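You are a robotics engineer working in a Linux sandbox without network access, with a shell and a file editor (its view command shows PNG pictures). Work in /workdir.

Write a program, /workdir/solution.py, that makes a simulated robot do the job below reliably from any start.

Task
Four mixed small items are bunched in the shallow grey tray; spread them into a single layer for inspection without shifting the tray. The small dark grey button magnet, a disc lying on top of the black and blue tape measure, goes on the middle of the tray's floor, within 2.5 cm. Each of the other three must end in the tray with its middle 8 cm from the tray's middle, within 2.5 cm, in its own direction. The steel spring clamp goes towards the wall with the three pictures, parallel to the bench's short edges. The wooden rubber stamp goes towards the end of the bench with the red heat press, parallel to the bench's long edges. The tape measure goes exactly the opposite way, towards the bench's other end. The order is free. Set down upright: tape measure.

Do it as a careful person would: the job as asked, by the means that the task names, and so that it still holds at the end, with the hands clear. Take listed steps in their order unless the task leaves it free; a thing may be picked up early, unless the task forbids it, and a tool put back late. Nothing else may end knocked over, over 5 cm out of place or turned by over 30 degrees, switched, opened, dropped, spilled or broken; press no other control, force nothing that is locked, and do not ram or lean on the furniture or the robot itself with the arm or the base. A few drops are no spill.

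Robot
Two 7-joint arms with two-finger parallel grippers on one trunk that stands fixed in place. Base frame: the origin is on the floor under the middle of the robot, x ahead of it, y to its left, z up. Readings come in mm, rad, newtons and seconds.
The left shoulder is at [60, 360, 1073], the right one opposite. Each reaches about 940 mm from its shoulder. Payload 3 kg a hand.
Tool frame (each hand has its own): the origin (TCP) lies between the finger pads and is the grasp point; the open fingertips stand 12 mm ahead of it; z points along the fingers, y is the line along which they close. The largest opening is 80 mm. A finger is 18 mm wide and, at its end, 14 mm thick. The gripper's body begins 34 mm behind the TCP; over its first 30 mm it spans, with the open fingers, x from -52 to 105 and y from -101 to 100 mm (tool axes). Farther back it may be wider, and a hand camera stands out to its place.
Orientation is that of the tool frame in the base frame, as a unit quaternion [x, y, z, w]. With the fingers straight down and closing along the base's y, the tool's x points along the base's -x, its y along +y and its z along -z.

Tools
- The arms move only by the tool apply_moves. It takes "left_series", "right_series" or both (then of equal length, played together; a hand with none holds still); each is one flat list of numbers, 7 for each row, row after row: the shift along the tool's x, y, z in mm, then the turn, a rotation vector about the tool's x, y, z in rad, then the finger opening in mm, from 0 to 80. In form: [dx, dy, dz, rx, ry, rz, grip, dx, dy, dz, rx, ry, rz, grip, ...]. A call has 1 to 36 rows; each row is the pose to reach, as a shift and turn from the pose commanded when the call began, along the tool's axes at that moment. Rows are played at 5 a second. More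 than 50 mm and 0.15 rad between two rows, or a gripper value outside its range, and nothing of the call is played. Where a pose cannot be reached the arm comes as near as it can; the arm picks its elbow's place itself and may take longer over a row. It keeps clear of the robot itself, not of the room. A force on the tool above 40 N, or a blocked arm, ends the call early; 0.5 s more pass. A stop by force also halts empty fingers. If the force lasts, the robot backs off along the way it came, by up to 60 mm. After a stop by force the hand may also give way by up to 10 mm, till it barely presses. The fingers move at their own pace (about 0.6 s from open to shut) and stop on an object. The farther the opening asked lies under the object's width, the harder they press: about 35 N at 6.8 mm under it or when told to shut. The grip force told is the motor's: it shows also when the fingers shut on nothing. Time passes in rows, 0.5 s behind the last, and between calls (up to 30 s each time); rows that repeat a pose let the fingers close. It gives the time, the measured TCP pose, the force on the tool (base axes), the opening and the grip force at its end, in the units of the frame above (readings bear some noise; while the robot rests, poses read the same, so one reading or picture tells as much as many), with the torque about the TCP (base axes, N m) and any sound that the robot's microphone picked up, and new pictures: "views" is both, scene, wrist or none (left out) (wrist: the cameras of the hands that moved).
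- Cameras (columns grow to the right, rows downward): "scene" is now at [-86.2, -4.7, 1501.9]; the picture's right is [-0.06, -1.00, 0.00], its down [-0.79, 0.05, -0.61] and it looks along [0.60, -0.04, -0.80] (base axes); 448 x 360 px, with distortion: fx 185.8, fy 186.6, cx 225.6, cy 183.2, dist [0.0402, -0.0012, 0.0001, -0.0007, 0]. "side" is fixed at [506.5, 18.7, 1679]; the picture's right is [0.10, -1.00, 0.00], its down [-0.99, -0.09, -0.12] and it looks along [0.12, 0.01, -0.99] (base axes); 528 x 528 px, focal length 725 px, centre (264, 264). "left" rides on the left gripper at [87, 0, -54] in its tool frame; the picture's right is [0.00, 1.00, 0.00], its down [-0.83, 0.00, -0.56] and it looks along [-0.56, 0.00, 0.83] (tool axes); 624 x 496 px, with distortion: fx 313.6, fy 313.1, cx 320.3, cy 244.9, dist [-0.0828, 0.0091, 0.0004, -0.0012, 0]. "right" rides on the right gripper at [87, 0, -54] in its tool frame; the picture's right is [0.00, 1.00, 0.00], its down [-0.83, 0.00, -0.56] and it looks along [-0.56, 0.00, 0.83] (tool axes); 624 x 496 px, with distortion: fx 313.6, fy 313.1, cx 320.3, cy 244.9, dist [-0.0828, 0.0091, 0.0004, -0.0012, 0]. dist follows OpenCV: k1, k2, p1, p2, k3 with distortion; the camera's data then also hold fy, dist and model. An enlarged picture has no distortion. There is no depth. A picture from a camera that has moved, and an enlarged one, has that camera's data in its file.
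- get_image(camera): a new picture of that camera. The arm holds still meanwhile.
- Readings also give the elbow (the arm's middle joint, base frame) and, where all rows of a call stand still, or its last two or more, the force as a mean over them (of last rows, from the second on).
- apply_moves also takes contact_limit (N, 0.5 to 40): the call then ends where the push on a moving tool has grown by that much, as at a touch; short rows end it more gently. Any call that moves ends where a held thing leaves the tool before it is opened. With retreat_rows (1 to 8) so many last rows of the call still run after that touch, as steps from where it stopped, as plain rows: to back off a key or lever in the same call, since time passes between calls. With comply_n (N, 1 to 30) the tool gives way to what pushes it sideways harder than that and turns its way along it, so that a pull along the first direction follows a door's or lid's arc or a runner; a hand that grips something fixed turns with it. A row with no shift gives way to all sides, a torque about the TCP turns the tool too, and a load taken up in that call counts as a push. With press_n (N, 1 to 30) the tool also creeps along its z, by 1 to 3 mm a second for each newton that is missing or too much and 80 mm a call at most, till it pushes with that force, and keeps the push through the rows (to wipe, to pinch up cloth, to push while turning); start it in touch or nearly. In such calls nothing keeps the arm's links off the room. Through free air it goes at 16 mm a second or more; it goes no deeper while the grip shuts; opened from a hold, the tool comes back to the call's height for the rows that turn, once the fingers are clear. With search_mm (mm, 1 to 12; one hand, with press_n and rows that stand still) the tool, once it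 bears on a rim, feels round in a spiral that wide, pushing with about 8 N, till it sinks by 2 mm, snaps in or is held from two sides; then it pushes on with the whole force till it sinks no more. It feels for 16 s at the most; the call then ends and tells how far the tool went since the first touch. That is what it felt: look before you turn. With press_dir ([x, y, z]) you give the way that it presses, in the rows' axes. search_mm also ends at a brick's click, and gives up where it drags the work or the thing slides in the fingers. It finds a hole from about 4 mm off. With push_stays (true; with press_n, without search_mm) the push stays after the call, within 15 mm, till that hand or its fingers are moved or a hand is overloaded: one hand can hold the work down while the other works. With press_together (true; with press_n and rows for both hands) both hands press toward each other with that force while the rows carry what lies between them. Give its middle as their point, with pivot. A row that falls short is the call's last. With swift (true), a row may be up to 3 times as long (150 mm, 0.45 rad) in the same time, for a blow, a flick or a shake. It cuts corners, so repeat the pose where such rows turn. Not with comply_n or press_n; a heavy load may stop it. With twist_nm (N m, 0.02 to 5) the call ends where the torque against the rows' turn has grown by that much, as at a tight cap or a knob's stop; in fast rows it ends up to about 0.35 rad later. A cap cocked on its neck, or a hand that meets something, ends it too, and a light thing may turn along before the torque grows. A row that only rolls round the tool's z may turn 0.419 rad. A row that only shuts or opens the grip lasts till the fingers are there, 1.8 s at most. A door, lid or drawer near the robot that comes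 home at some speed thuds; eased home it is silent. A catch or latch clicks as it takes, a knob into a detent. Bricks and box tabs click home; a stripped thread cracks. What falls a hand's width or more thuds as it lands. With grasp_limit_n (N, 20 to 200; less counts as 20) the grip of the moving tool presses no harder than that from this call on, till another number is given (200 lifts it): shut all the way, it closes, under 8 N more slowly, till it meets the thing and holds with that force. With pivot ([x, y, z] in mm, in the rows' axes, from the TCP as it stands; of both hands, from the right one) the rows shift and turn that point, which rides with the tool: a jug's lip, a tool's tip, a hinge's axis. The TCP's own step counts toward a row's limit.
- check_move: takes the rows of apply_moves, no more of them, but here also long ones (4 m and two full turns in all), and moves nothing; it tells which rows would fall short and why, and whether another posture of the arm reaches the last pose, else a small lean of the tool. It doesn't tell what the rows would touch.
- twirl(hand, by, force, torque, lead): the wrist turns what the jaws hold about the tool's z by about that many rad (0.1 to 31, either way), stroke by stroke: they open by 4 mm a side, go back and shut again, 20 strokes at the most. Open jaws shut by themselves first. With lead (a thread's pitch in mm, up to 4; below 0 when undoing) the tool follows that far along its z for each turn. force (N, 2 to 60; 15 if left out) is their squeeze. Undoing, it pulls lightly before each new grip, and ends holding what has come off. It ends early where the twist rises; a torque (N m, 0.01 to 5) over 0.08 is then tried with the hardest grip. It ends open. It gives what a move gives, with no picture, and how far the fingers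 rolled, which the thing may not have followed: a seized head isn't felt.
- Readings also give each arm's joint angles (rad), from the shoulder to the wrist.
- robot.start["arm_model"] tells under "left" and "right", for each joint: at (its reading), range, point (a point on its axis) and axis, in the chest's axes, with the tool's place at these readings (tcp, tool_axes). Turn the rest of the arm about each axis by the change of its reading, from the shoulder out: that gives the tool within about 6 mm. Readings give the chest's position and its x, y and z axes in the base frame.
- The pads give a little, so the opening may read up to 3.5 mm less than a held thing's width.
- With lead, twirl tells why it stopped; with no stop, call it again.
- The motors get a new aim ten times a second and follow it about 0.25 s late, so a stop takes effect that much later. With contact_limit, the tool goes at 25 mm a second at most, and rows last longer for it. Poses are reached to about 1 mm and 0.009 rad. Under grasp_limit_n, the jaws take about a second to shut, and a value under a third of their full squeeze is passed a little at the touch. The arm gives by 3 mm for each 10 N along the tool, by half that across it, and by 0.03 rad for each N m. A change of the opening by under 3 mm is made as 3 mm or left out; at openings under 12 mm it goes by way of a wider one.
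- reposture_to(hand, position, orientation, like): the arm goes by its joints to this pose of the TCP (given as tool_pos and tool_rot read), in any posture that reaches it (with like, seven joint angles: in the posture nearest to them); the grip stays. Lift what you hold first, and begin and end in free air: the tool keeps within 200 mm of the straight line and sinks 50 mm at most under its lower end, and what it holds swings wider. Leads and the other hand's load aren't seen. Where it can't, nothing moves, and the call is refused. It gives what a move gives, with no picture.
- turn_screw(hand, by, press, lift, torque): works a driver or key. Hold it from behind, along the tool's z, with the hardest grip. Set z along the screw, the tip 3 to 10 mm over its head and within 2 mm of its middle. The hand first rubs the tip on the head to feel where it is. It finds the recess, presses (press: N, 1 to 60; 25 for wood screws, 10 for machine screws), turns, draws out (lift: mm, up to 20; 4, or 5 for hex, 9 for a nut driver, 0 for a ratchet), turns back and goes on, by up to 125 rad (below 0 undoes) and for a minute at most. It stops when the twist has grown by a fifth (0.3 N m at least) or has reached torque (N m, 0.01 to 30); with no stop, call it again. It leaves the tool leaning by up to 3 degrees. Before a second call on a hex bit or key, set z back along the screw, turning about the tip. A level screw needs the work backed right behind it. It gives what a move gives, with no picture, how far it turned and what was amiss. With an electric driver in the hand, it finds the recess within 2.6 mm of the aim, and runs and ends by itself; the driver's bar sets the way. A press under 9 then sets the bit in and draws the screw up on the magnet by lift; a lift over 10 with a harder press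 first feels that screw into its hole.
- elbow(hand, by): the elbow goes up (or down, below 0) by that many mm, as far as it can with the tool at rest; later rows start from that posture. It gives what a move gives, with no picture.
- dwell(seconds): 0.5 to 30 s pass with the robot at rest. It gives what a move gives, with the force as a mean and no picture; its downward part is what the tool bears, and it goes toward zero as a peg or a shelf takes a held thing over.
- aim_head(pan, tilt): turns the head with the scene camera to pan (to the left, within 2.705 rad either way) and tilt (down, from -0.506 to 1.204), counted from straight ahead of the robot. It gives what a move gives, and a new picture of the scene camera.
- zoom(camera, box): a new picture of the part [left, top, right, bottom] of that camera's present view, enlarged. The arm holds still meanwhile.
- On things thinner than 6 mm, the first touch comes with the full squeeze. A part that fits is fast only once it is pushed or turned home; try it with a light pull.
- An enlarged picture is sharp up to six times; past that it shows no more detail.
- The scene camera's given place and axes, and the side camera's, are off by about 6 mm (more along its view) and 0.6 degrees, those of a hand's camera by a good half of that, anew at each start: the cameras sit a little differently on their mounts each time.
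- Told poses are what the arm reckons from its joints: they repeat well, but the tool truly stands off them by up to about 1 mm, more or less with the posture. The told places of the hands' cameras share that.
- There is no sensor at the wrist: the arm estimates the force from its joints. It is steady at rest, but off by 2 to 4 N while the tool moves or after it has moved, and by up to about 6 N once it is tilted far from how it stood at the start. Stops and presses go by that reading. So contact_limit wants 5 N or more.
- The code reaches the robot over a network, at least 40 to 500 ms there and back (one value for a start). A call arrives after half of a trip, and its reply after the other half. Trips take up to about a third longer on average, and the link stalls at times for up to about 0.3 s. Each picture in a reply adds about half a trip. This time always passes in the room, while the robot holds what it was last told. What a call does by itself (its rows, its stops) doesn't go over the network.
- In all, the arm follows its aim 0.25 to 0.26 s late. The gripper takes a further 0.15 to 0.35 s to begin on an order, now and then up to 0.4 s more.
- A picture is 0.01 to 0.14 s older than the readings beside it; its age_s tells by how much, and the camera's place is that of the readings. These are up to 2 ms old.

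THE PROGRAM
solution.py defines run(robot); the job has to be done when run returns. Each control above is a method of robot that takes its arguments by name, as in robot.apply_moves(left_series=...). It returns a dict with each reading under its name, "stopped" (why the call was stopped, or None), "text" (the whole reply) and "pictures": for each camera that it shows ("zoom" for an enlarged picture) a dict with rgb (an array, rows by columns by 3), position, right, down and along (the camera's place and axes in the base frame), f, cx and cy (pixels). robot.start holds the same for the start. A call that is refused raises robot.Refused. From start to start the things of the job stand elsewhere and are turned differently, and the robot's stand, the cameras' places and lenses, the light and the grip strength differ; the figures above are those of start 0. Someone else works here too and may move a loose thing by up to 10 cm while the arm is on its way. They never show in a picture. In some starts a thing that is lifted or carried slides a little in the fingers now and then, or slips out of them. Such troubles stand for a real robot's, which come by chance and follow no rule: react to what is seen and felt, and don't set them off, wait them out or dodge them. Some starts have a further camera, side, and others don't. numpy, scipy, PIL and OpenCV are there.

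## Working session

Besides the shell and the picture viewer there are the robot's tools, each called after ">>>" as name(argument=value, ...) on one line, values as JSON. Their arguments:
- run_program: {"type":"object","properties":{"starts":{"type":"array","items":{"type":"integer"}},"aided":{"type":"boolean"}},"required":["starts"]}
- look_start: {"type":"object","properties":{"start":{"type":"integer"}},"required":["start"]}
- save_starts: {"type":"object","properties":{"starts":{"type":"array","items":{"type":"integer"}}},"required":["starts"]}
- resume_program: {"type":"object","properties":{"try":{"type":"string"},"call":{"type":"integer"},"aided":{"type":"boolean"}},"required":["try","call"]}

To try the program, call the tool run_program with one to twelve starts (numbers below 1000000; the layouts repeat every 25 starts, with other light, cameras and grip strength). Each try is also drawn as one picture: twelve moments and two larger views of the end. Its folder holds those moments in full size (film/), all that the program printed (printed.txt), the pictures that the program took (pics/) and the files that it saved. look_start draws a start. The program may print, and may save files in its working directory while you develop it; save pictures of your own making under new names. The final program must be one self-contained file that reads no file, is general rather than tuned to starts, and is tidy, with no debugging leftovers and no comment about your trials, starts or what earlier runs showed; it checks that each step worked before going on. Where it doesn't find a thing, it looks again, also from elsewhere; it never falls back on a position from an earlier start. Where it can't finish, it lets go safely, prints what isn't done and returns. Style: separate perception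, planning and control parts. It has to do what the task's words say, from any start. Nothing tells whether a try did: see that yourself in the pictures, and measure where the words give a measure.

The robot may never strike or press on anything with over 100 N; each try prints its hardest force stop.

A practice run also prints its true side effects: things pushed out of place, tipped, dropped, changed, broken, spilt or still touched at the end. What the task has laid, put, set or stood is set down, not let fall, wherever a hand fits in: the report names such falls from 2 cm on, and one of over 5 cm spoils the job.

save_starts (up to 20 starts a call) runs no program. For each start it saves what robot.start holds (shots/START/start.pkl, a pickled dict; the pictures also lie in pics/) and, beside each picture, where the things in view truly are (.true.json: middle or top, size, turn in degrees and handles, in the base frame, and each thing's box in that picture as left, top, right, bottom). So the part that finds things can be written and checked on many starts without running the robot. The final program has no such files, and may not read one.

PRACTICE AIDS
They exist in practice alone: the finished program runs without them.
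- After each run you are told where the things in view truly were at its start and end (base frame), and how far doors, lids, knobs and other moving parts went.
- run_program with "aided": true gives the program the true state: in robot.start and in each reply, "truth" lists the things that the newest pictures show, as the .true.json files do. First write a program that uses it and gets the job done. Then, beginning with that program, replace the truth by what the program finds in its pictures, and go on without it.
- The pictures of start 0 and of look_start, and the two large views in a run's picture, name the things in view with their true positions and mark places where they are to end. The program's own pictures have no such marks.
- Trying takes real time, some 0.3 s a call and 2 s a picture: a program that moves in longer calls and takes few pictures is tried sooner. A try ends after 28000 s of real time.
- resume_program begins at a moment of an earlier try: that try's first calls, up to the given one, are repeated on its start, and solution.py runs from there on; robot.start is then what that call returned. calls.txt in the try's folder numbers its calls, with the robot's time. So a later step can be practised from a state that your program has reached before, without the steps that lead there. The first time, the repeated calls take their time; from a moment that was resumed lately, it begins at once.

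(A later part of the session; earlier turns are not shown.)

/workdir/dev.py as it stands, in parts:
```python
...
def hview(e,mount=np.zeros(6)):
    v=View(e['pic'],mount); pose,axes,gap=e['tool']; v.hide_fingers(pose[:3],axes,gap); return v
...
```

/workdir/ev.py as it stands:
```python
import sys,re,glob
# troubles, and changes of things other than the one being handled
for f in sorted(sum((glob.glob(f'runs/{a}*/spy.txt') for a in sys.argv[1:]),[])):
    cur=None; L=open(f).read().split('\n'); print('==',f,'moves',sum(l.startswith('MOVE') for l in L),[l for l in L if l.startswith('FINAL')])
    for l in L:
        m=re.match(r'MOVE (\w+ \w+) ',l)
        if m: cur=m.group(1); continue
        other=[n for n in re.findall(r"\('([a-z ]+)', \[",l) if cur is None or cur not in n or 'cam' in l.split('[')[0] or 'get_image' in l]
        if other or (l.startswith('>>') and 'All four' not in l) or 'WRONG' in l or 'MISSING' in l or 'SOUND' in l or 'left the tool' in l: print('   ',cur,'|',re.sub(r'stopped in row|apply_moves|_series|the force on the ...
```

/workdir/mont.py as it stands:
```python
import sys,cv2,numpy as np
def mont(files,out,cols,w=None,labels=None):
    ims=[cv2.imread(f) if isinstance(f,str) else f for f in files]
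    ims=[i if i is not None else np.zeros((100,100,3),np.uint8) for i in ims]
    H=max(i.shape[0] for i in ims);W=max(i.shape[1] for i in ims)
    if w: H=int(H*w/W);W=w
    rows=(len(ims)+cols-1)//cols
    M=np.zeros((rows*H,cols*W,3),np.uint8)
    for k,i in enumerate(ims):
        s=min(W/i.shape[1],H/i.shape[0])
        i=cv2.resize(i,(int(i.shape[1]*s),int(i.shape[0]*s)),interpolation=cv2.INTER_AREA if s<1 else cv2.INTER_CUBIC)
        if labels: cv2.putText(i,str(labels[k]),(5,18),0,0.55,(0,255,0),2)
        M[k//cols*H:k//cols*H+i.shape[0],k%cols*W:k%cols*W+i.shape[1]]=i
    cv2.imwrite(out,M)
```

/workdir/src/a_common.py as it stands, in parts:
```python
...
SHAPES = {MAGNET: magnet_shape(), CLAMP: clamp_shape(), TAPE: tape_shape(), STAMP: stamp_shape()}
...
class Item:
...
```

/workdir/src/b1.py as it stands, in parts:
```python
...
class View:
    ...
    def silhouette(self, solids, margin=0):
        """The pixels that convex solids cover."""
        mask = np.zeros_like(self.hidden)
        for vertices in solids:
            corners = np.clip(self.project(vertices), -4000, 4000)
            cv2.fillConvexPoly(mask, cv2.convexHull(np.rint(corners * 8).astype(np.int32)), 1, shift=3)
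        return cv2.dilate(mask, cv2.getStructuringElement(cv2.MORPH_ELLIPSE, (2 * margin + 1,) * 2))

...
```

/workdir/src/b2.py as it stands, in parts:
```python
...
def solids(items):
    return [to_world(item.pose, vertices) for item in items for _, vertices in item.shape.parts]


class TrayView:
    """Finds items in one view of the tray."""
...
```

>>> run_program(starts=[209,210,211,212,214,215,216,217,218,219,221,222], aided=true)

```text
start 209: the program ran to its end; ended at 222 s after 111 calls; force stops 0; side effects: none; picture: runs/009_start209/film.png
truly, at the start (base frame, mm): rubber stamp middle [672.0, 92.0, 803.0], turned -135.0 degrees; tray for finished work top [672.0, 7.0, 764.0], turned -135.0 degrees; steel spring clamp middle [636.0, -28.0, 773.0], turned -135.0 degrees; button magnet middle [591.0, 13.0, 833.0], turned -137.0 degrees; tape measure middle [590.0, 11.0, 797.0], turned -135.0 degrees; tray for finished work middle [672.0, 7.0, 777.0], turned -135.0 degrees; clamp arm middle [651.0, -43.0, 773.0], turned to 0.0 degrees (shut -32.0, open 0.0)
truly, at the end (base frame, mm): rubber stamp middle [728.0, 64.0, 803.0], turned -135.0 degrees; tray for finished work top [672.0, 7.0, 764.0], turned -135.0 degrees; steel spring clamp middle [727.0, -57.0, 773.0], turned 45.0 degrees; button magnet middle [672.0, 10.0, 766.0], turned 147.0 degrees; tape measure middle [615.0, -48.0, 797.0], turned -134.0 degrees
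truly, parts that move: clamp arm turns from -32 (shut) to 0 (open) degrees: 0 at the start, 0 to 0 on the way, 0 at the end
All four items lie at their places.

start 210: the program ran to its end; ended at 211 s after 111 calls; force stops 0; side effects: none; picture: runs/009_start210/film.png
truly, at the start (base frame, mm): rubber stamp middle [685.0, 149.0, 803.0], turned -135.0 degrees; tray for finished work top [685.0, 64.0, 764.0], turned -135.0 degrees; steel spring clamp middle [649.0, 29.0, 773.0], turned -135.0 degrees; button magnet middle [604.0, 70.0, 833.0], turned -137.0 degrees; tape measure middle [604.0, 68.0, 797.0], turned -135.0 degrees; tray for finished work middle [685.0, 64.0, 777.0], turned -135.0 degrees; clamp arm middle [665.0, 14.0, 773.0], turned to 0.0 degrees (shut -32.0, open 0.0)
truly, at the end (base frame, mm): rubber stamp middle [742.0, 120.0, 803.0], turned -134.0 degrees; tray for finished work top [685.0, 64.0, 764.0], turned -135.0 degrees; steel spring clamp middle [748.0, 11.0, 773.0], turned 74.0 degrees; button magnet middle [685.0, 64.0, 766.0], turned -137.0 degrees; tape measure middle [628.0, 8.0, 797.0], turned -45.0 degrees
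truly, parts that move: clamp arm turns from -32 (shut) to 0 (open) degrees: 0 at the start, 0 to 0 on the way, 0 at the end
All four items lie at their places.

start 211: the program ran to its end; ended at 225 s after 113 calls; force stops 0; side effects: none; picture: runs/009_start211/film.png
truly, at the start (base frame, mm): rubber stamp middle [780.0, 125.0, 803.0], turned -135.0 degrees; tray for finished work top [780.0, 40.0, 764.0], turned -135.0 degrees; steel spring clamp middle [744.0, 5.0, 773.0], turned -135.0 degrees; button magnet middle [699.0, 46.0, 833.0], turned -137.0 degrees; tape measure middle [698.0, 44.0, 797.0], turned -135.0 degrees; clamp arm middle [760.0, -10.0, 773.0], turned to 0.0 degrees (shut -32.0, open 0.0); tray for finished work middle [780.0, 40.0, 777.0], turned -135.0 degrees; sunset transfer middle [958.0, -286.0, 760.0], its own corners [[981.0, -146.0, 760.0], [821.0, -323.0, 760.0], [936.0, -426.0, 760.0], [1095.0, -249.0, 760.0]], 100% lying open
truly, at the end (base frame, mm): rubber stamp middle [835.0, 97.0, 803.0], turned -135.0 degrees; tray for finished work top [780.0, 40.0, 764.0], turned -135.0 degrees; steel spring clamp middle [828.0, -7.0, 773.0], turned -164.0 degrees; button magnet middle [780.0, 42.0, 766.0], turned -137.0 degrees; tape measure middle [722.0, -16.0, 797.0], turned 166.0 degrees
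truly, parts that move: clamp arm turns from -32 (shut) to 0 (open) degrees: 0 at the start, 0 to 0 on the way, 0 at the end
All four items lie at their places.

start 212: the program ran to its end; ended at 201 s after 105 calls; force stops 0; side effects: none; picture: runs/009_start212/film.png
truly, at the start (base frame, mm): rubber stamp middle [610.0, -13.0, 803.0], turned -135.0 degrees; tray for finished work top [610.0, -97.0, 764.0], turned -135.0 degrees; steel spring clamp middle [574.0, -132.0, 773.0], turned -135.0 degrees; button magnet middle [529.0, -92.0, 833.0], turned -137.0 degrees; tape measure middle [528.0, -94.0, 797.0], turned -135.0 degrees; clamp arm middle [589.0, -148.0, 773.0], turned to 0.0 degrees (shut -32.0, open 0.0); tray for finished work middle [610.0, -97.0, 777.0], turned -135.0 degrees
truly, at the end (base frame, mm): rubber stamp middle [666.0, -41.0, 803.0], turned -135.0 degrees; tray for finished work top [610.0, -97.0, 764.0], turned -135.0 degrees; steel spring clamp middle [667.0, -159.0, 773.0], turned 33.0 degrees; button magnet middle [619.0, -86.0, 766.0], turned -138.0 degrees; tape measure middle [552.0, -153.0, 797.0], turned 164.0 degrees
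truly, parts that move: clamp arm turns from -32 (shut) to 0 (open) degrees: 0 at the start, 0 to 0 on the way, 0 at the end
spring clamp: the fingers closed to 0 mm, not 24; looking again
All four items lie at their places.

start 214: the program ran to its end; ended at 220 s after 111 calls; force stops 0; side effects: none; picture: runs/009_start214/film.png
truly, at the start (base frame, mm): rubber stamp middle [770.0, 78.0, 804.0], turned -135.0 degrees; tray for finished work top [770.0, -8.0, 765.0], turned -135.0 degrees; steel spring clamp middle [734.0, -43.0, 774.0], turned -135.0 degrees; button magnet middle [689.0, -1.0, 834.0], turned -137.0 degrees; tape measure middle [688.0, -4.0, 798.0], turned -135.0 degrees; clamp arm middle [750.0, -58.0, 774.0], turned to 0.0 degrees (shut -32.0, open 0.0); tray for finished work middle [770.0, -8.0, 779.0], turned -135.0 degrees
truly, at the end (base frame, mm): rubber stamp middle [827.0, 48.0, 805.0], turned -135.0 degrees; tray for finished work top [770.0, -8.0, 765.0], turned -135.0 degrees; steel spring clamp middle [822.0, -70.0, 774.0], turned 31.0 degrees; button magnet middle [771.0, -7.0, 768.0], turned -138.0 degrees; tape measure middle [714.0, -65.0, 798.0], turned -134.0 degrees
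truly, parts that move: clamp arm turns from -32 (shut) to 0 (open) degrees: 0 at the start, 0 to 0 on the way, 0 at the end
All four items lie at their places.

start 215: the program ran to its end; ended at 189 s after 94 calls; force stops 0; side effects: none; picture: runs/009_start215/film.png
truly, at the start (base frame, mm): rubber stamp middle [787.0, -23.0, 803.0], turned -135.0 degrees; tray for finished work top [787.0, -108.0, 764.0], turned -135.0 degrees; steel spring clamp middle [751.0, -143.0, 773.0], turned -135.0 degrees; button magnet middle [706.0, -102.0, 833.0], turned -137.0 degrees; tape measure middle [705.0, -104.0, 797.0], turned -135.0 degrees; press plug middle [930.0, 131.0, 814.0], turned 135.0 degrees; clamp arm middle [767.0, -158.0, 773.0], turned to 0.0 degrees (shut -32.0, open 0.0); tray for finished work middle [787.0, -108.0, 777.0], turned -135.0 degrees; sunset transfer middle [887.0, -357.0, 760.0], its own corners [[910.0, -217.0, 760.0], [751.0, -394.0, 760.0], [865.0, -497.0, 760.0], [1024.0, -320.0, 760.0]], 100% lying open
truly, at the end (base frame, mm): rubber stamp middle [845.0, -52.0, 803.0], turned -134.0 degrees; tray for finished work top [787.0, -108.0, 764.0], turned -135.0 degrees; steel spring clamp middle [842.0, -170.0, 773.0], turned 31.0 degrees; button magnet middle [798.0, -99.0, 766.0], turned -138.0 degrees; tape measure middle [730.0, -166.0, 797.0], turned -134.0 degrees
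truly, parts that move: clamp arm turns from -32 (shut) to 0 (open) degrees: 0 at the start, 0 to 0 on the way, 0 at the end; dial turns from 0 (shut) to 355 (open) degrees: 0 at the start, 0 to 0 on the way, 0 at the end
All four items lie at their places.

start 216: the program ran to its end; ended at 227 s after 111 calls; force stops 0; side effects: none; picture: runs/009_start216/film.png
truly, at the start (base frame, mm): rubber stamp middle [661.0, 173.0, 803.0], turned -135.0 degrees; tray for finished work top [661.0, 89.0, 764.0], turned -135.0 degrees; steel spring clamp middle [625.0, 54.0, 773.0], turned -135.0 degrees; button magnet middle [580.0, 94.0, 833.0], turned -137.0 degrees; tape measure middle [580.0, 92.0, 797.0], turned -135.0 degrees; clamp arm middle [641.0, 38.0, 773.0], turned to 0.0 degrees (shut -32.0, open 0.0); tray for finished work middle [661.0, 89.0, 777.0], turned -135.0 degrees
truly, at the end (base frame, mm): rubber stamp middle [719.0, 145.0, 803.0], turned -134.0 degrees; tray for finished work top [661.0, 88.0, 764.0], turned -135.0 degrees; steel spring clamp middle [723.0, 33.0, 773.0], turned 74.0 degrees; button magnet middle [662.0, 88.0, 766.0], turned -137.0 degrees; tape measure middle [604.0, 33.0, 797.0], turned 135.0 degrees
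truly, parts that move: clamp arm turns from -32 (shut) to 0 (open) degrees: 0 at the start, 0 to 0 on the way, 0 at the end
All four items lie at their places.

start 217: the program ran to its end; ended at 221 s after 111 calls; force stops 0; side effects: none; picture: runs/009_start217/film.png
truly, at the start (base frame, mm): rubber stamp middle [711.0, 194.0, 803.0], turned -135.0 degrees; tray for finished work top [711.0, 109.0, 764.0], turned -135.0 degrees; steel spring clamp middle [676.0, 74.0, 773.0], turned -135.0 degrees; button magnet middle [630.0, 115.0, 833.0], turned -137.0 degrees; tape measure middle [630.0, 113.0, 797.0], turned -135.0 degrees; clamp arm middle [691.0, 59.0, 773.0], turned to 0.0 degrees (shut -32.0, open 0.0); tray for finished work middle [711.0, 109.0, 777.0], turned -135.0 degrees
truly, at the end (base frame, mm): rubber stamp middle [770.0, 166.0, 803.0], turned -135.0 degrees; tray for finished work top [711.0, 109.0, 764.0], turned -135.0 degrees; steel spring clamp middle [772.0, 53.0, 773.0], turned 75.0 degrees; button magnet middle [711.0, 109.0, 766.0], turned -138.0 degrees; tape measure middle [653.0, 54.0, 797.0], turned -46.0 degrees
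truly, parts that move: clamp arm turns from -32 (shut) to 0 (open) degrees: 0 at the start, 0 to 0 on the way, 0 at the end
All four items lie at their places.

start 218: the program ran to its end; ended at 271 s after 111 calls; force stops 0; side effects: none; picture: runs/009_start218/film.png
truly, at the start (base frame, mm): rubber stamp middle [698.0, 76.0, 803.0], turned -135.0 degrees; tray for finished work top [698.0, -9.0, 764.0], turned -135.0 degrees; steel spring clamp middle [662.0, -44.0, 773.0], turned -135.0 degrees; button magnet middle [617.0, -3.0, 833.0], turned -137.0 degrees; tape measure middle [616.0, -5.0, 797.0], turned -135.0 degrees; clamp arm middle [677.0, -59.0, 773.0], turned to 0.0 degrees (shut -32.0, open 0.0); tray for finished work middle [698.0, -9.0, 777.0], turned -135.0 degrees
truly, at the end (base frame, mm): rubber stamp middle [754.0, 46.0, 803.0], turned -135.0 degrees; tray for finished work top [698.0, -9.0, 764.0], turned -135.0 degrees; steel spring clamp middle [752.0, -72.0, 773.0], turned 30.0 degrees; button magnet middle [698.0, -10.0, 766.0], turned -137.0 degrees; tape measure middle [641.0, -65.0, 797.0], turned -137.0 degrees
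truly, parts that move: clamp arm turns from -32 (shut) to 0 (open) degrees: 0 at the start, 0 to 0 on the way, 0 at the end
All four items lie at their places.

start 219: the program ran to its end; ended at 323 s after 141 calls; force stops 0; side effects: none; picture: runs/009_start219/film.png
truly, at the start (base frame, mm): rubber stamp middle [639.0, 125.0, 803.0], turned -135.0 degrees; tray for finished work top [639.0, 40.0, 764.0], turned -135.0 degrees; steel spring clamp middle [603.0, 5.0, 773.0], turned -135.0 degrees; button magnet middle [558.0, 46.0, 833.0], turned -137.0 degrees; tape measure middle [557.0, 44.0, 797.0], turned -135.0 degrees; clamp arm middle [618.0, -10.0, 773.0], turned to 0.0 degrees (shut -32.0, open 0.0); tray for finished work middle [639.0, 40.0, 777.0], turned -135.0 degrees; sunset transfer middle [923.0, -392.0, 760.0], its own corners [[945.0, -252.0, 760.0], [786.0, -429.0, 760.0], [900.0, -532.0, 760.0], [1060.0, -356.0, 760.0]], 100% lying open; press plug middle [965.0, 95.0, 814.0], turned 135.0 degrees
truly, at the end (base frame, mm): rubber stamp middle [697.0, 97.0, 803.0], turned -135.0 degrees; tray for finished work top [639.0, 40.0, 764.0], turned -135.0 degrees; steel spring clamp middle [700.0, -16.0, 773.0], turned 74.0 degrees; button magnet middle [638.0, 41.0, 766.0], turned -171.0 degrees; tape measure middle [581.0, -16.0, 797.0], turned -46.0 degrees
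truly, parts that move: clamp arm turns from -32 (shut) to 0 (open) degrees: 0 at the start, 0 to 0 on the way, 0 at the end
tape measure: something lies where it was to go; looking again
button magnet: the fingers closed to 0 mm, not 17; looking again
All four items lie at their places.

start 221: the program ran to its end; ended at 236 s after 112 calls; force stops 0; side effects: none; picture: runs/009_start221/film.png
truly, at the start (base frame, mm): rubber stamp middle [743.0, 91.0, 803.0], turned -135.0 degrees; tray for finished work top [743.0, 7.0, 764.0], turned -135.0 degrees; steel spring clamp middle [707.0, -29.0, 773.0], turned -135.0 degrees; button magnet middle [662.0, 12.0, 833.0], turned -137.0 degrees; tape measure middle [662.0, 10.0, 797.0], turned -135.0 degrees; clamp arm middle [723.0, -44.0, 773.0], turned to 0.0 degrees (shut -32.0, open 0.0); tray for finished work middle [743.0, 7.0, 777.0], turned -135.0 degrees
truly, at the end (base frame, mm): rubber stamp middle [800.0, 63.0, 803.0], turned -135.0 degrees; tray for finished work top [743.0, 7.0, 764.0], turned -135.0 degrees; steel spring clamp middle [801.0, -53.0, 773.0], turned 40.0 degrees; button magnet middle [752.0, 16.0, 766.0], turned -138.0 degrees; tape measure middle [685.0, -51.0, 797.0], turned -134.0 degrees
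truly, parts that move: clamp arm turns from -32 (shut) to 0 (open) degrees: 0 at the start, 0 to 0 on the way, 0 at the end
spring clamp: it slipped out of the fingers; looking again
All four items lie at their places.

start 222: the program ran to its end; ended at 248 s after 112 calls; force stops 0; side effects: none; picture: runs/009_start222/film.png
truly, at the start (base frame, mm): rubber stamp middle [751.0, 13.0, 803.0], turned -135.0 degrees; tray for finished work top [751.0, -72.0, 764.0], turned -135.0 degrees; steel spring clamp middle [715.0, -107.0, 773.0], turned -135.0 degrees; button magnet middle [670.0, -66.0, 833.0], turned -137.0 degrees; tape measure middle [669.0, -68.0, 797.0], turned -135.0 degrees; clamp arm middle [731.0, -122.0, 773.0], turned to 0.0 degrees (shut -32.0, open 0.0); tray for finished work middle [751.0, -72.0, 777.0], turned -135.0 degrees; sunset transfer middle [887.0, -357.0, 760.0], its own corners [[910.0, -217.0, 760.0], [751.0, -394.0, 760.0], [865.0, -497.0, 760.0], [1024.0, -320.0, 760.0]], 100% lying open; press plug middle [930.0, 131.0, 814.0], turned 135.0 degrees
truly, at the end (base frame, mm): rubber stamp middle [807.0, -15.0, 803.0], turned -134.0 degrees; tray for finished work top [751.0, -72.0, 764.0], turned -135.0 degrees; steel spring clamp middle [806.0, -133.0, 773.0], turned 30.0 degrees; button magnet middle [750.0, -73.0, 766.0], turned -142.0 degrees; tape measure middle [694.0, -129.0, 797.0], turned -137.0 degrees
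truly, parts that move: clamp arm turns from -32 (shut) to 0 (open) degrees: 0 at the start, 0 to 0 on the way, 0 at the end
All four items lie at their places.
```

```bash
cd /workdir && python3 ev.py 009; echo; cut -c1-270 runs/009_start219/spy.txt | sed 's/apply_moves//;s/the force on the tool changed by as much as//' | sed -n 1,60p
```

```text
== runs/009_start209/spy.txt moves 6 ["FINAL {' stamp': (0.7, 0), ' clamp': (7.6, 0), 'magnet': (3.0, 0), 'easure': (1.6, 1)}"]
    rubber stamp | #106 t=209.8  right [[729.0, 64.4, 826.1]] [37.7]  [('steel spring clamp', [727.0, -57.0, 773.0], 45.0, 0)]
== runs/009_start210/spy.txt moves 6 ["FINAL {' stamp': (0.7, 0), ' clamp': (7.4, 0), 'magnet': (0.0, 0), 'easure': (0.7, 1)}"]
== runs/009_start211/spy.txt moves 6 ["FINAL {' stamp': (1.6, 0), ' clamp': (12.8, 0), 'magnet': (2.0, 0), 'easure': (1.5, 1)}"]
== runs/009_start212/spy.txt moves 6 ["FINAL {' stamp': (0.8, 0), ' clamp': (5.4, 0), 'magnet': (14.2, 0), 'easure': (1.5, 1)}"]
    spring clamp | >> spring clamp: the fingers closed to 0 mm, not 24; looking again
== runs/009_start214/spy.txt moves 6 ["FINAL {' stamp': (0.7, 0), ' clamp': (7.1, 0), 'magnet': (1.4, 0), 'easure': (0.7, 1)}"]
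== runs/009_start215/spy.txt moves 5 ["FINAL {' stamp': (1.5, 0), ' clamp': (5.7, 0), 'magnet': (14.2, 0), 'easure': (1.5, 1)}"]
== runs/009_start216/spy.txt moves 6 ["FINAL {' stamp': (1.5, 0), ' clamp': (5.7, 0), 'magnet': (1.0, 0), 'easure': (1.6, 1)}"]
== runs/009_start217/spy.txt moves 6 ["FINAL {' stamp': (2.5, 0), ' clamp': (4.5, 0), 'magnet': (0.0, 0), 'easure': (2.1, 1)}"]
== runs/009_start218/spy.txt moves 6 ["FINAL {' stamp': (1.7, 0), ' clamp': (6.9, 0), 'magnet': (1.0, 0), 'easure': (0.7, 1)}"]
== runs/009_start219/spy.txt moves 8 ["FINAL {' stamp': (1.5, 0), ' clamp': (4.5, 0), 'magnet': (1.4, 0), 'easure': (1.5, 1)}"]
    tape measure | >> tape measure: something lies where it was to go; looking again
    button magnet | >> button magnet: the fingers closed to 0 mm, not 17; looking again
== runs/009_start221/spy.txt moves 6 ["FINAL {' stamp': (0.7, 0), ' clamp': (3.7, 0), 'magnet': (12.7, 0), 'easure': (2.0, 1)}"]
    spring clamp | #64 t=143.0  right contact_limit [[764.4, -42.1, 804.4]] [0.0]  27 (right hand): the held thing left the tool; the commanded [('steel spring clamp', [760.0, -54.0, 773.0], -37.0, 0)]
    spring clamp | >> spring clamp: it slipped out of the fingers; looking again
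== runs/009_start222/spy.txt moves 6 ["FINAL {' stamp': (0.7, 0), ' clamp': (4.7, 0), 'magnet': (1.4, 0), 'easure': (0.6, 1)}"]

  calibrated [638.32  40.24 765.25   0.79] [ 2.65 -2.87  4.23  0.33  0.02 -0.05] [639.0, 40.0, 764.0]
  survey #11 [' stamp -0.8,0.8', ' clamp -0.2,0.4', 'magnet -0.4,0.7', 'easure -0.5,1.0'] miss {' stamp': 63.1, 'easure': 66.1, ' clamp': 94.6, 'magnet': 80.8}
     #15 t=36.2  left_series contact_limit [[670.3, 8.8, 776.2]] [15.6] stopped in row 7 (left hand):  w []
     #16 t=38.2  left_series contact_limit [[670.0, 8.6, 776.2]] [15.6] stopped in row 6 (left hand):  w []
  calibrated [638.37  40.24 764.2    0.79] [ 2.71 -3.06  5.27  0.33  0.01 -0.03] [639.0, 40.0, 764.0]
  survey #20 [' stamp -0.7,1.1', ' clamp -0.2,0.4', 'magnet -0.3,0.8', 'easure -0.4,1.1'] miss {' stamp': 63.3, 'easure': 66.1, ' clamp': 94.7, 'magnet': 80.9}
MOVE button magnet left park pick [558.  47. 843.] place [702.  83. 776.] head 225>195 pitch 0 lift 12 cost 2.34 stretch [219. 102.]
  refit button magnet edges 0.68 visible 1.00 colour 1.44
  aimed [ 1.4 -0.2 -0.   0. ]
     #26 t=67.7  left_series contact_limit [[559.9, 46.2, 843.4]] [26.1] stopped in row 5 (left hand):  w []
     #29 t=71.2  left_series [[559.5, 46.2, 854.1]] [16.0]  [('button magnet', [559.0, 45.0, 844.0], -137.0, 7)]
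     #30 t=78.1  left_series contact_limit [[701.6, 83.6, 854.3]] [16.0]  [('button magnet', [700.0, 83.0, 844.0], -167.0, 8)]
     #31 t=82.8  left_series contact_limit [[702.1, 83.4, 781.6]] [16.0]  [('button magnet', [701.0, 83.0, 771.0], -167.0, 7)]
     #32 t=85.1  left_series contact_limit [[702.5, 83.8, 776.5]] [16.4] stopped in row 7 (left hand):  w [('button magnet', [701.0, 83.0, 766.0], -167.0, 0)]
  survey #37 [' stamp -0.0,0.4', ' clamp 0.5,-0.5', 'magnet -0.4,0.4', 'easure 0.3,0.3'] miss {' stamp': 63.1, 'easure': 65.7, ' clamp': 94.6, 'magnet': 75.1}
MOVE tape measure left park pick [557.  44. 810.] place [523.   8. 810.] head 45>135 pitch 0 lift 12 cost 2.68 stretch [215. 223.]
  refit tape measure edges 0.71 visible 1.00 colour 0.86
  aimed [-2.2  0.1  0.  -0.5]
     #44 t=113.6  left_series contact_limit [[544.0, 31.4, 823.2]] [32.0] stopped in row 10 (left hand):   [('tape measure', [544.0, 32.0, 797.0], -103.0, 0)]
     #45 t=117.4  left_series contact_limit [[521.3, 7.5, 822.9]] [32.0]  [('tape measure', [521.0, 8.0, 797.0], -45.0, 0)]
     #46 t=118.7  left_series contact_limit [[522.9, 7.4, 822.9]] [32.0] stopped in row 2 (left hand):  w [('tape measure', [523.0, 8.0, 798.0], -45.0, 0)]
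     #47 t=120.6  left_series contact_limit [[522.1, 7.4, 823.0]] [32.0] stopped in row 5 (left hand):  w []
     #48 t=126.0  left_series contact_limit [[556.0, 45.0, 823.1]] [32.0]  [('tape measure', [557.0, 45.0, 797.0], -135.0, 0)]
     #49 t=127.3  left_series contact_limit [[555.7, 44.9, 823.1]] [32.0] stopped in row 2 (left hand):  w []
     #50 t=129.1  left_series contact_limit [[556.2, 44.8, 823.2]] [32.0] stopped in row 5 (left hand):  w []
>> tape measure: something lies where it was to go; looking again
  survey #55 [' stamp -1.4,0.3', ' clamp -0.8,-0.3', 'magnet -1.2,0.4', 'easure -1.6,0.4'] miss {' stamp': 63.5, 'easure': 67.3, ' clamp': 94.9, 'magnet': 75.5}
MOVE tape measure left park pick [555.  45. 810.] place [521.   8. 810.] head 44>134 pitch 0 lift 12 cost 2.74 stretch [217. 224.]
  refit tape measure edges 0.75 visible 1.00 colour 0.86
  aimed [ 0.   0.6  0.  -0.1]
     #61 t=150.6  left_series [[556.1, 47.2, 822.6]] [32.0]  [('tape measure', [555.0, 46.0, 810.0], -136.0, 0)]
     #62 t=156.1  left_series contact_limit [[521.7, 7.6, 821.6]] [32.0]  [('tape measure', [523.0, 7.0, 809.0], -46.0, 0)]
     #63 t=157.3  left_series contact_limit [[521.5, 8.0, 815.8]] [32.0]  [('tape measure', [523.0, 7.0, 803.0], -45.0, 0)]
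     #64 t=159.8  left_series contact_limit [[521.6, 7.8, 810.1]] [32.0] stopped in row 8 (left hand):  w [('tape measure', [523.0, 7.0, 798.0], -46.0, 0)]
  survey #69 [' stamp -0.8,-0.0', ' clamp 0.6,-1.0', 'magnet -0.9,0.3', 'easure -0.2,-0.9'] miss {' stamp': 63.1, 'easure': 63.4, ' clamp': 93.8, 'magnet': 75.2}
MOVE spring clamp left goal pick [611.  -3. 778.] place [689. -13. 778.] head 223>73 pitch 0 lift 12 cost 1.73 stretch [141.  70.]
  refit spring clamp edges 0.79 visible 1.00 colour 1.06
  aimed [0.3 0.7 0.  2. ]
     #75 t=182.0  left_series [[611.3, -2.3, 790.3]] [25.7]  [('steel spring clamp', [603.0, 5.0, 785.0], -135.0, 0)]
     #76 t=190.1  left_series contact_limit [[684.8, -12.3, 790.9]] [25.7]  [('steel spring clamp', [695.0, -13.0, 785.0], 82.0, 0)]
     #77 t=191.4  left_series contact_limit [[689.3, -12.4, 789.9]] [25.7]  [('steel spring clamp', [700.0, -15.0, 785.0], 73.0, 0)]
     #78 t=192.6  left_series contact_limit [[689.3, -13.0, 783.5]] [25.7]  [('steel spring clamp', [700.0, -15.0, 778.0], 73.0, 0)]
     #79 t=194.9  left_series contact_limit [[689.2, -13.2, 778.4]] [25.7] stopped in row 7 (left hand):  w [('steel spring clamp', [700.0, -15.0, 773.0], 74.0, 0)]
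  survey #84 [' stamp -0.9,0.4', ' clamp 0.2,0.5', 'magnet -0.6,0.4', 'easure -0.3,-0.2'] miss {' stamp': 63.6, 'easure': 63.9, ' clamp': 7.4, 'magnet': 75.3}
MOVE button magnet left goal pick [701.  83. 777.] place [639.  40. 777.] head -30>-30 pitch -5 lift 12 cost 0.36 stretch [ 85. 121.]
  refit button magnet edges 1.00 visible 1.00 colour 1.48
  aimed [ 0.4  1.2 -0.   0. ]
     #87 t=213.9  left_series contact_limit [[701.6, 84.6, 787.3]] [26.1]  [('button magnet', [635.0, 15.0, 766.0], -168.0, 0)]
     #89 t=217.5  left_series contact_limit [[701.8, 84.8, 777.0]] [26.1] stopped in row 7 (left hand):  w []
>> button magnet: the fingers closed to 0 mm, not 17; looking again
  survey #96 [' stamp -0.5,0.9', ' clamp 0.3,1.2', 'magnet 0.4,0.2', 'easure -0.2,0.2'] miss {' stamp': 63.1, 'easure': 63.6, ' clamp': 7.4, 'magnet': 25.7}
MOVE button magnet left goal pick [635.  15. 776.] place [638.  41. 776.] head 45>45 pitch 0 lift 12 cost 0.06 stretch [130. 140.]
  refit button magnet edges 1.00 visible 1.00 colour 1.45
  aimed [-1.1 -0.2 -0.   0. ]
     #101 t=242.1  left_series contact_limit [[634.4, 14.8, 776.2]] [26.5] stopped in row 7 (left hand):  w []
     #104 t=245.6  left_series [[634.7, 15.1, 788.1]] [16.8]  [('button magnet', [635.0, 15.0, 778.0], -168.0, 0)]
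     #105 t=247.7  left_series contact_limit [[638.5, 40.0, 788.5]] [16.8]  [('button magnet', [638.0, 40.0, 778.0], -171.0, 0)]
     #106 t=249.0  left_series contact_limit [[638.2, 41.2, 780.3]] [16.8]  [('button magnet', [638.0, 41.0, 770.0], -171.0, 0)]
     #107 t=251.2  left_series contact_limit [[638.9, 40.7, 776.6]] [16.8] stopped in row 7 (left hand):  w [('button magnet', [639.0, 41.0, 767.0], -171.0, 0)]
  survey #112 [' stamp -1.0,0.3', ' clamp 0.0,1.5', 'magnet -0.6,0.0', 'easure -0.5,-0.2'] miss {' stamp': 63.9, 'easure': 64.3, ' clamp': 7.9, 'magnet': 1.8}
```

```bash
cd /workdir && grep -n "MOVE\|spring clamp'" runs/009_start209/spy.txt | cut -c1-250 | sed 's/the force on the tool changed by as much as//' | tail -9; grep "spring clamp'" runs/009_start212/spy.txt | cut -c1-220 | head -2
cat >> dev.py <<'E'
def newlog(f):
    L=pickle.load(open(f,'rb'))
    for e in L: e['pic']['rgb']=cv2.imdecode(e['pic']['rgb'],1)
    return L
def lview(e): return hview(e,e['mount'])
def litems(e): return {n:Item(n,SHAPES[k],p,s) for n,(p,s,k) in e['items'].items()}
E
cat > t8.py <<'E'
from dev import *
ims=[];lab=[]
for f in ('runs/009_start219/log.pkl','runs/009_start212/log.pkl','runs/009_start211/log.pkl'):
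    for e in newlog(f):
        if e['tag']!='down': continue
        v=lview(e); TrayView(v,e['tray']); im=e['pic']['rgb'][...,::-1].copy()
        for m,c in ((v.hidden,(0,0,255)),(v.silhouette(solids(litems(e).values())),(0,255,0))):
            cv2.drawContours(im,cv2.findContours(m,cv2.RETR_LIST,cv2.CHAIN_APPROX_NONE)[0],-1,c,1)
        ims.append(im); lab.append(f[14:17]+' #%d'%e['n'])
mont(ims,'v/p0.png',4,w=470,labels=lab)
E
python3 t8.py
```

```text
28:     #57 t=121.8 apply_moves right_series [[650.4, -28.1, 789.8]] [24.3]  [('steel spring clamp', [636.0, -27.0, 784.0], -135.0, 0)]
29:     #58 t=129.6 apply_moves right_series contact_limit [[705.2, -47.8, 789.9]] [24.3]  [('steel spring clamp', [716.0, -40.0, 784.0], 82.0, 0)]
30:     #59 t=132.0 apply_moves right_series contact_limit [[718.5, -51.5, 790.9]] [24.3]  [('steel spring clamp', [732.0, -52.0, 785.0], 46.0, 0)]
31:     #60 t=133.0 apply_moves right_series contact_limit [[718.9, -52.4, 783.9]] [24.3]  [('steel spring clamp', [732.0, -53.0, 778.0], 46.0, 0)]
32:     #61 t=135.1 apply_moves right_series contact_limit [[719.4, -51.8, 779.3]] [24.3] stopped in row 7 (right hand):   [('steel spring clamp', [732.0, -52.0, 773.0], 45.0, 0)]
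34:MOVE button magnet right goal pick [714.  32. 777.] place [673.   8. 777.] head 255>240 pitch 0 lift 12 cost 0.27 stretch [39. 86.]
43:MOVE tape measure right goal pick [545. -12. 811.] place [616. -49. 811.] head 226>226 pitch 0 lift 12 cost 0.45 stretch [208. 167.]
51:MOVE rubber stamp right goal pick [672.  92. 826.] place [729.  64. 826.] head 363>363 pitch 8 lift 12 cost 0.18 stretch [68. 37.]
58:     #106 t=209.8 apply_moves right_series [[729.0, 64.4, 826.1]] [37.7]  [('steel spring clamp', [727.0, -57.0, 773.0], 45.0, 0)]
     #53 t=110.1 apply_moves right_series contact_limit [[580.4, -138.3, 779.1]] [37.2]  [('steel spring clamp', [509.0, -103.0, 773.0], -117.0, 0)]
     #66 t=128.9 apply_moves right_series [[520.8, -98.9, 804.8]] [24.5]  [('steel spring clamp', [507.0, -104.0, 800.0], -117.0, 0)]
```

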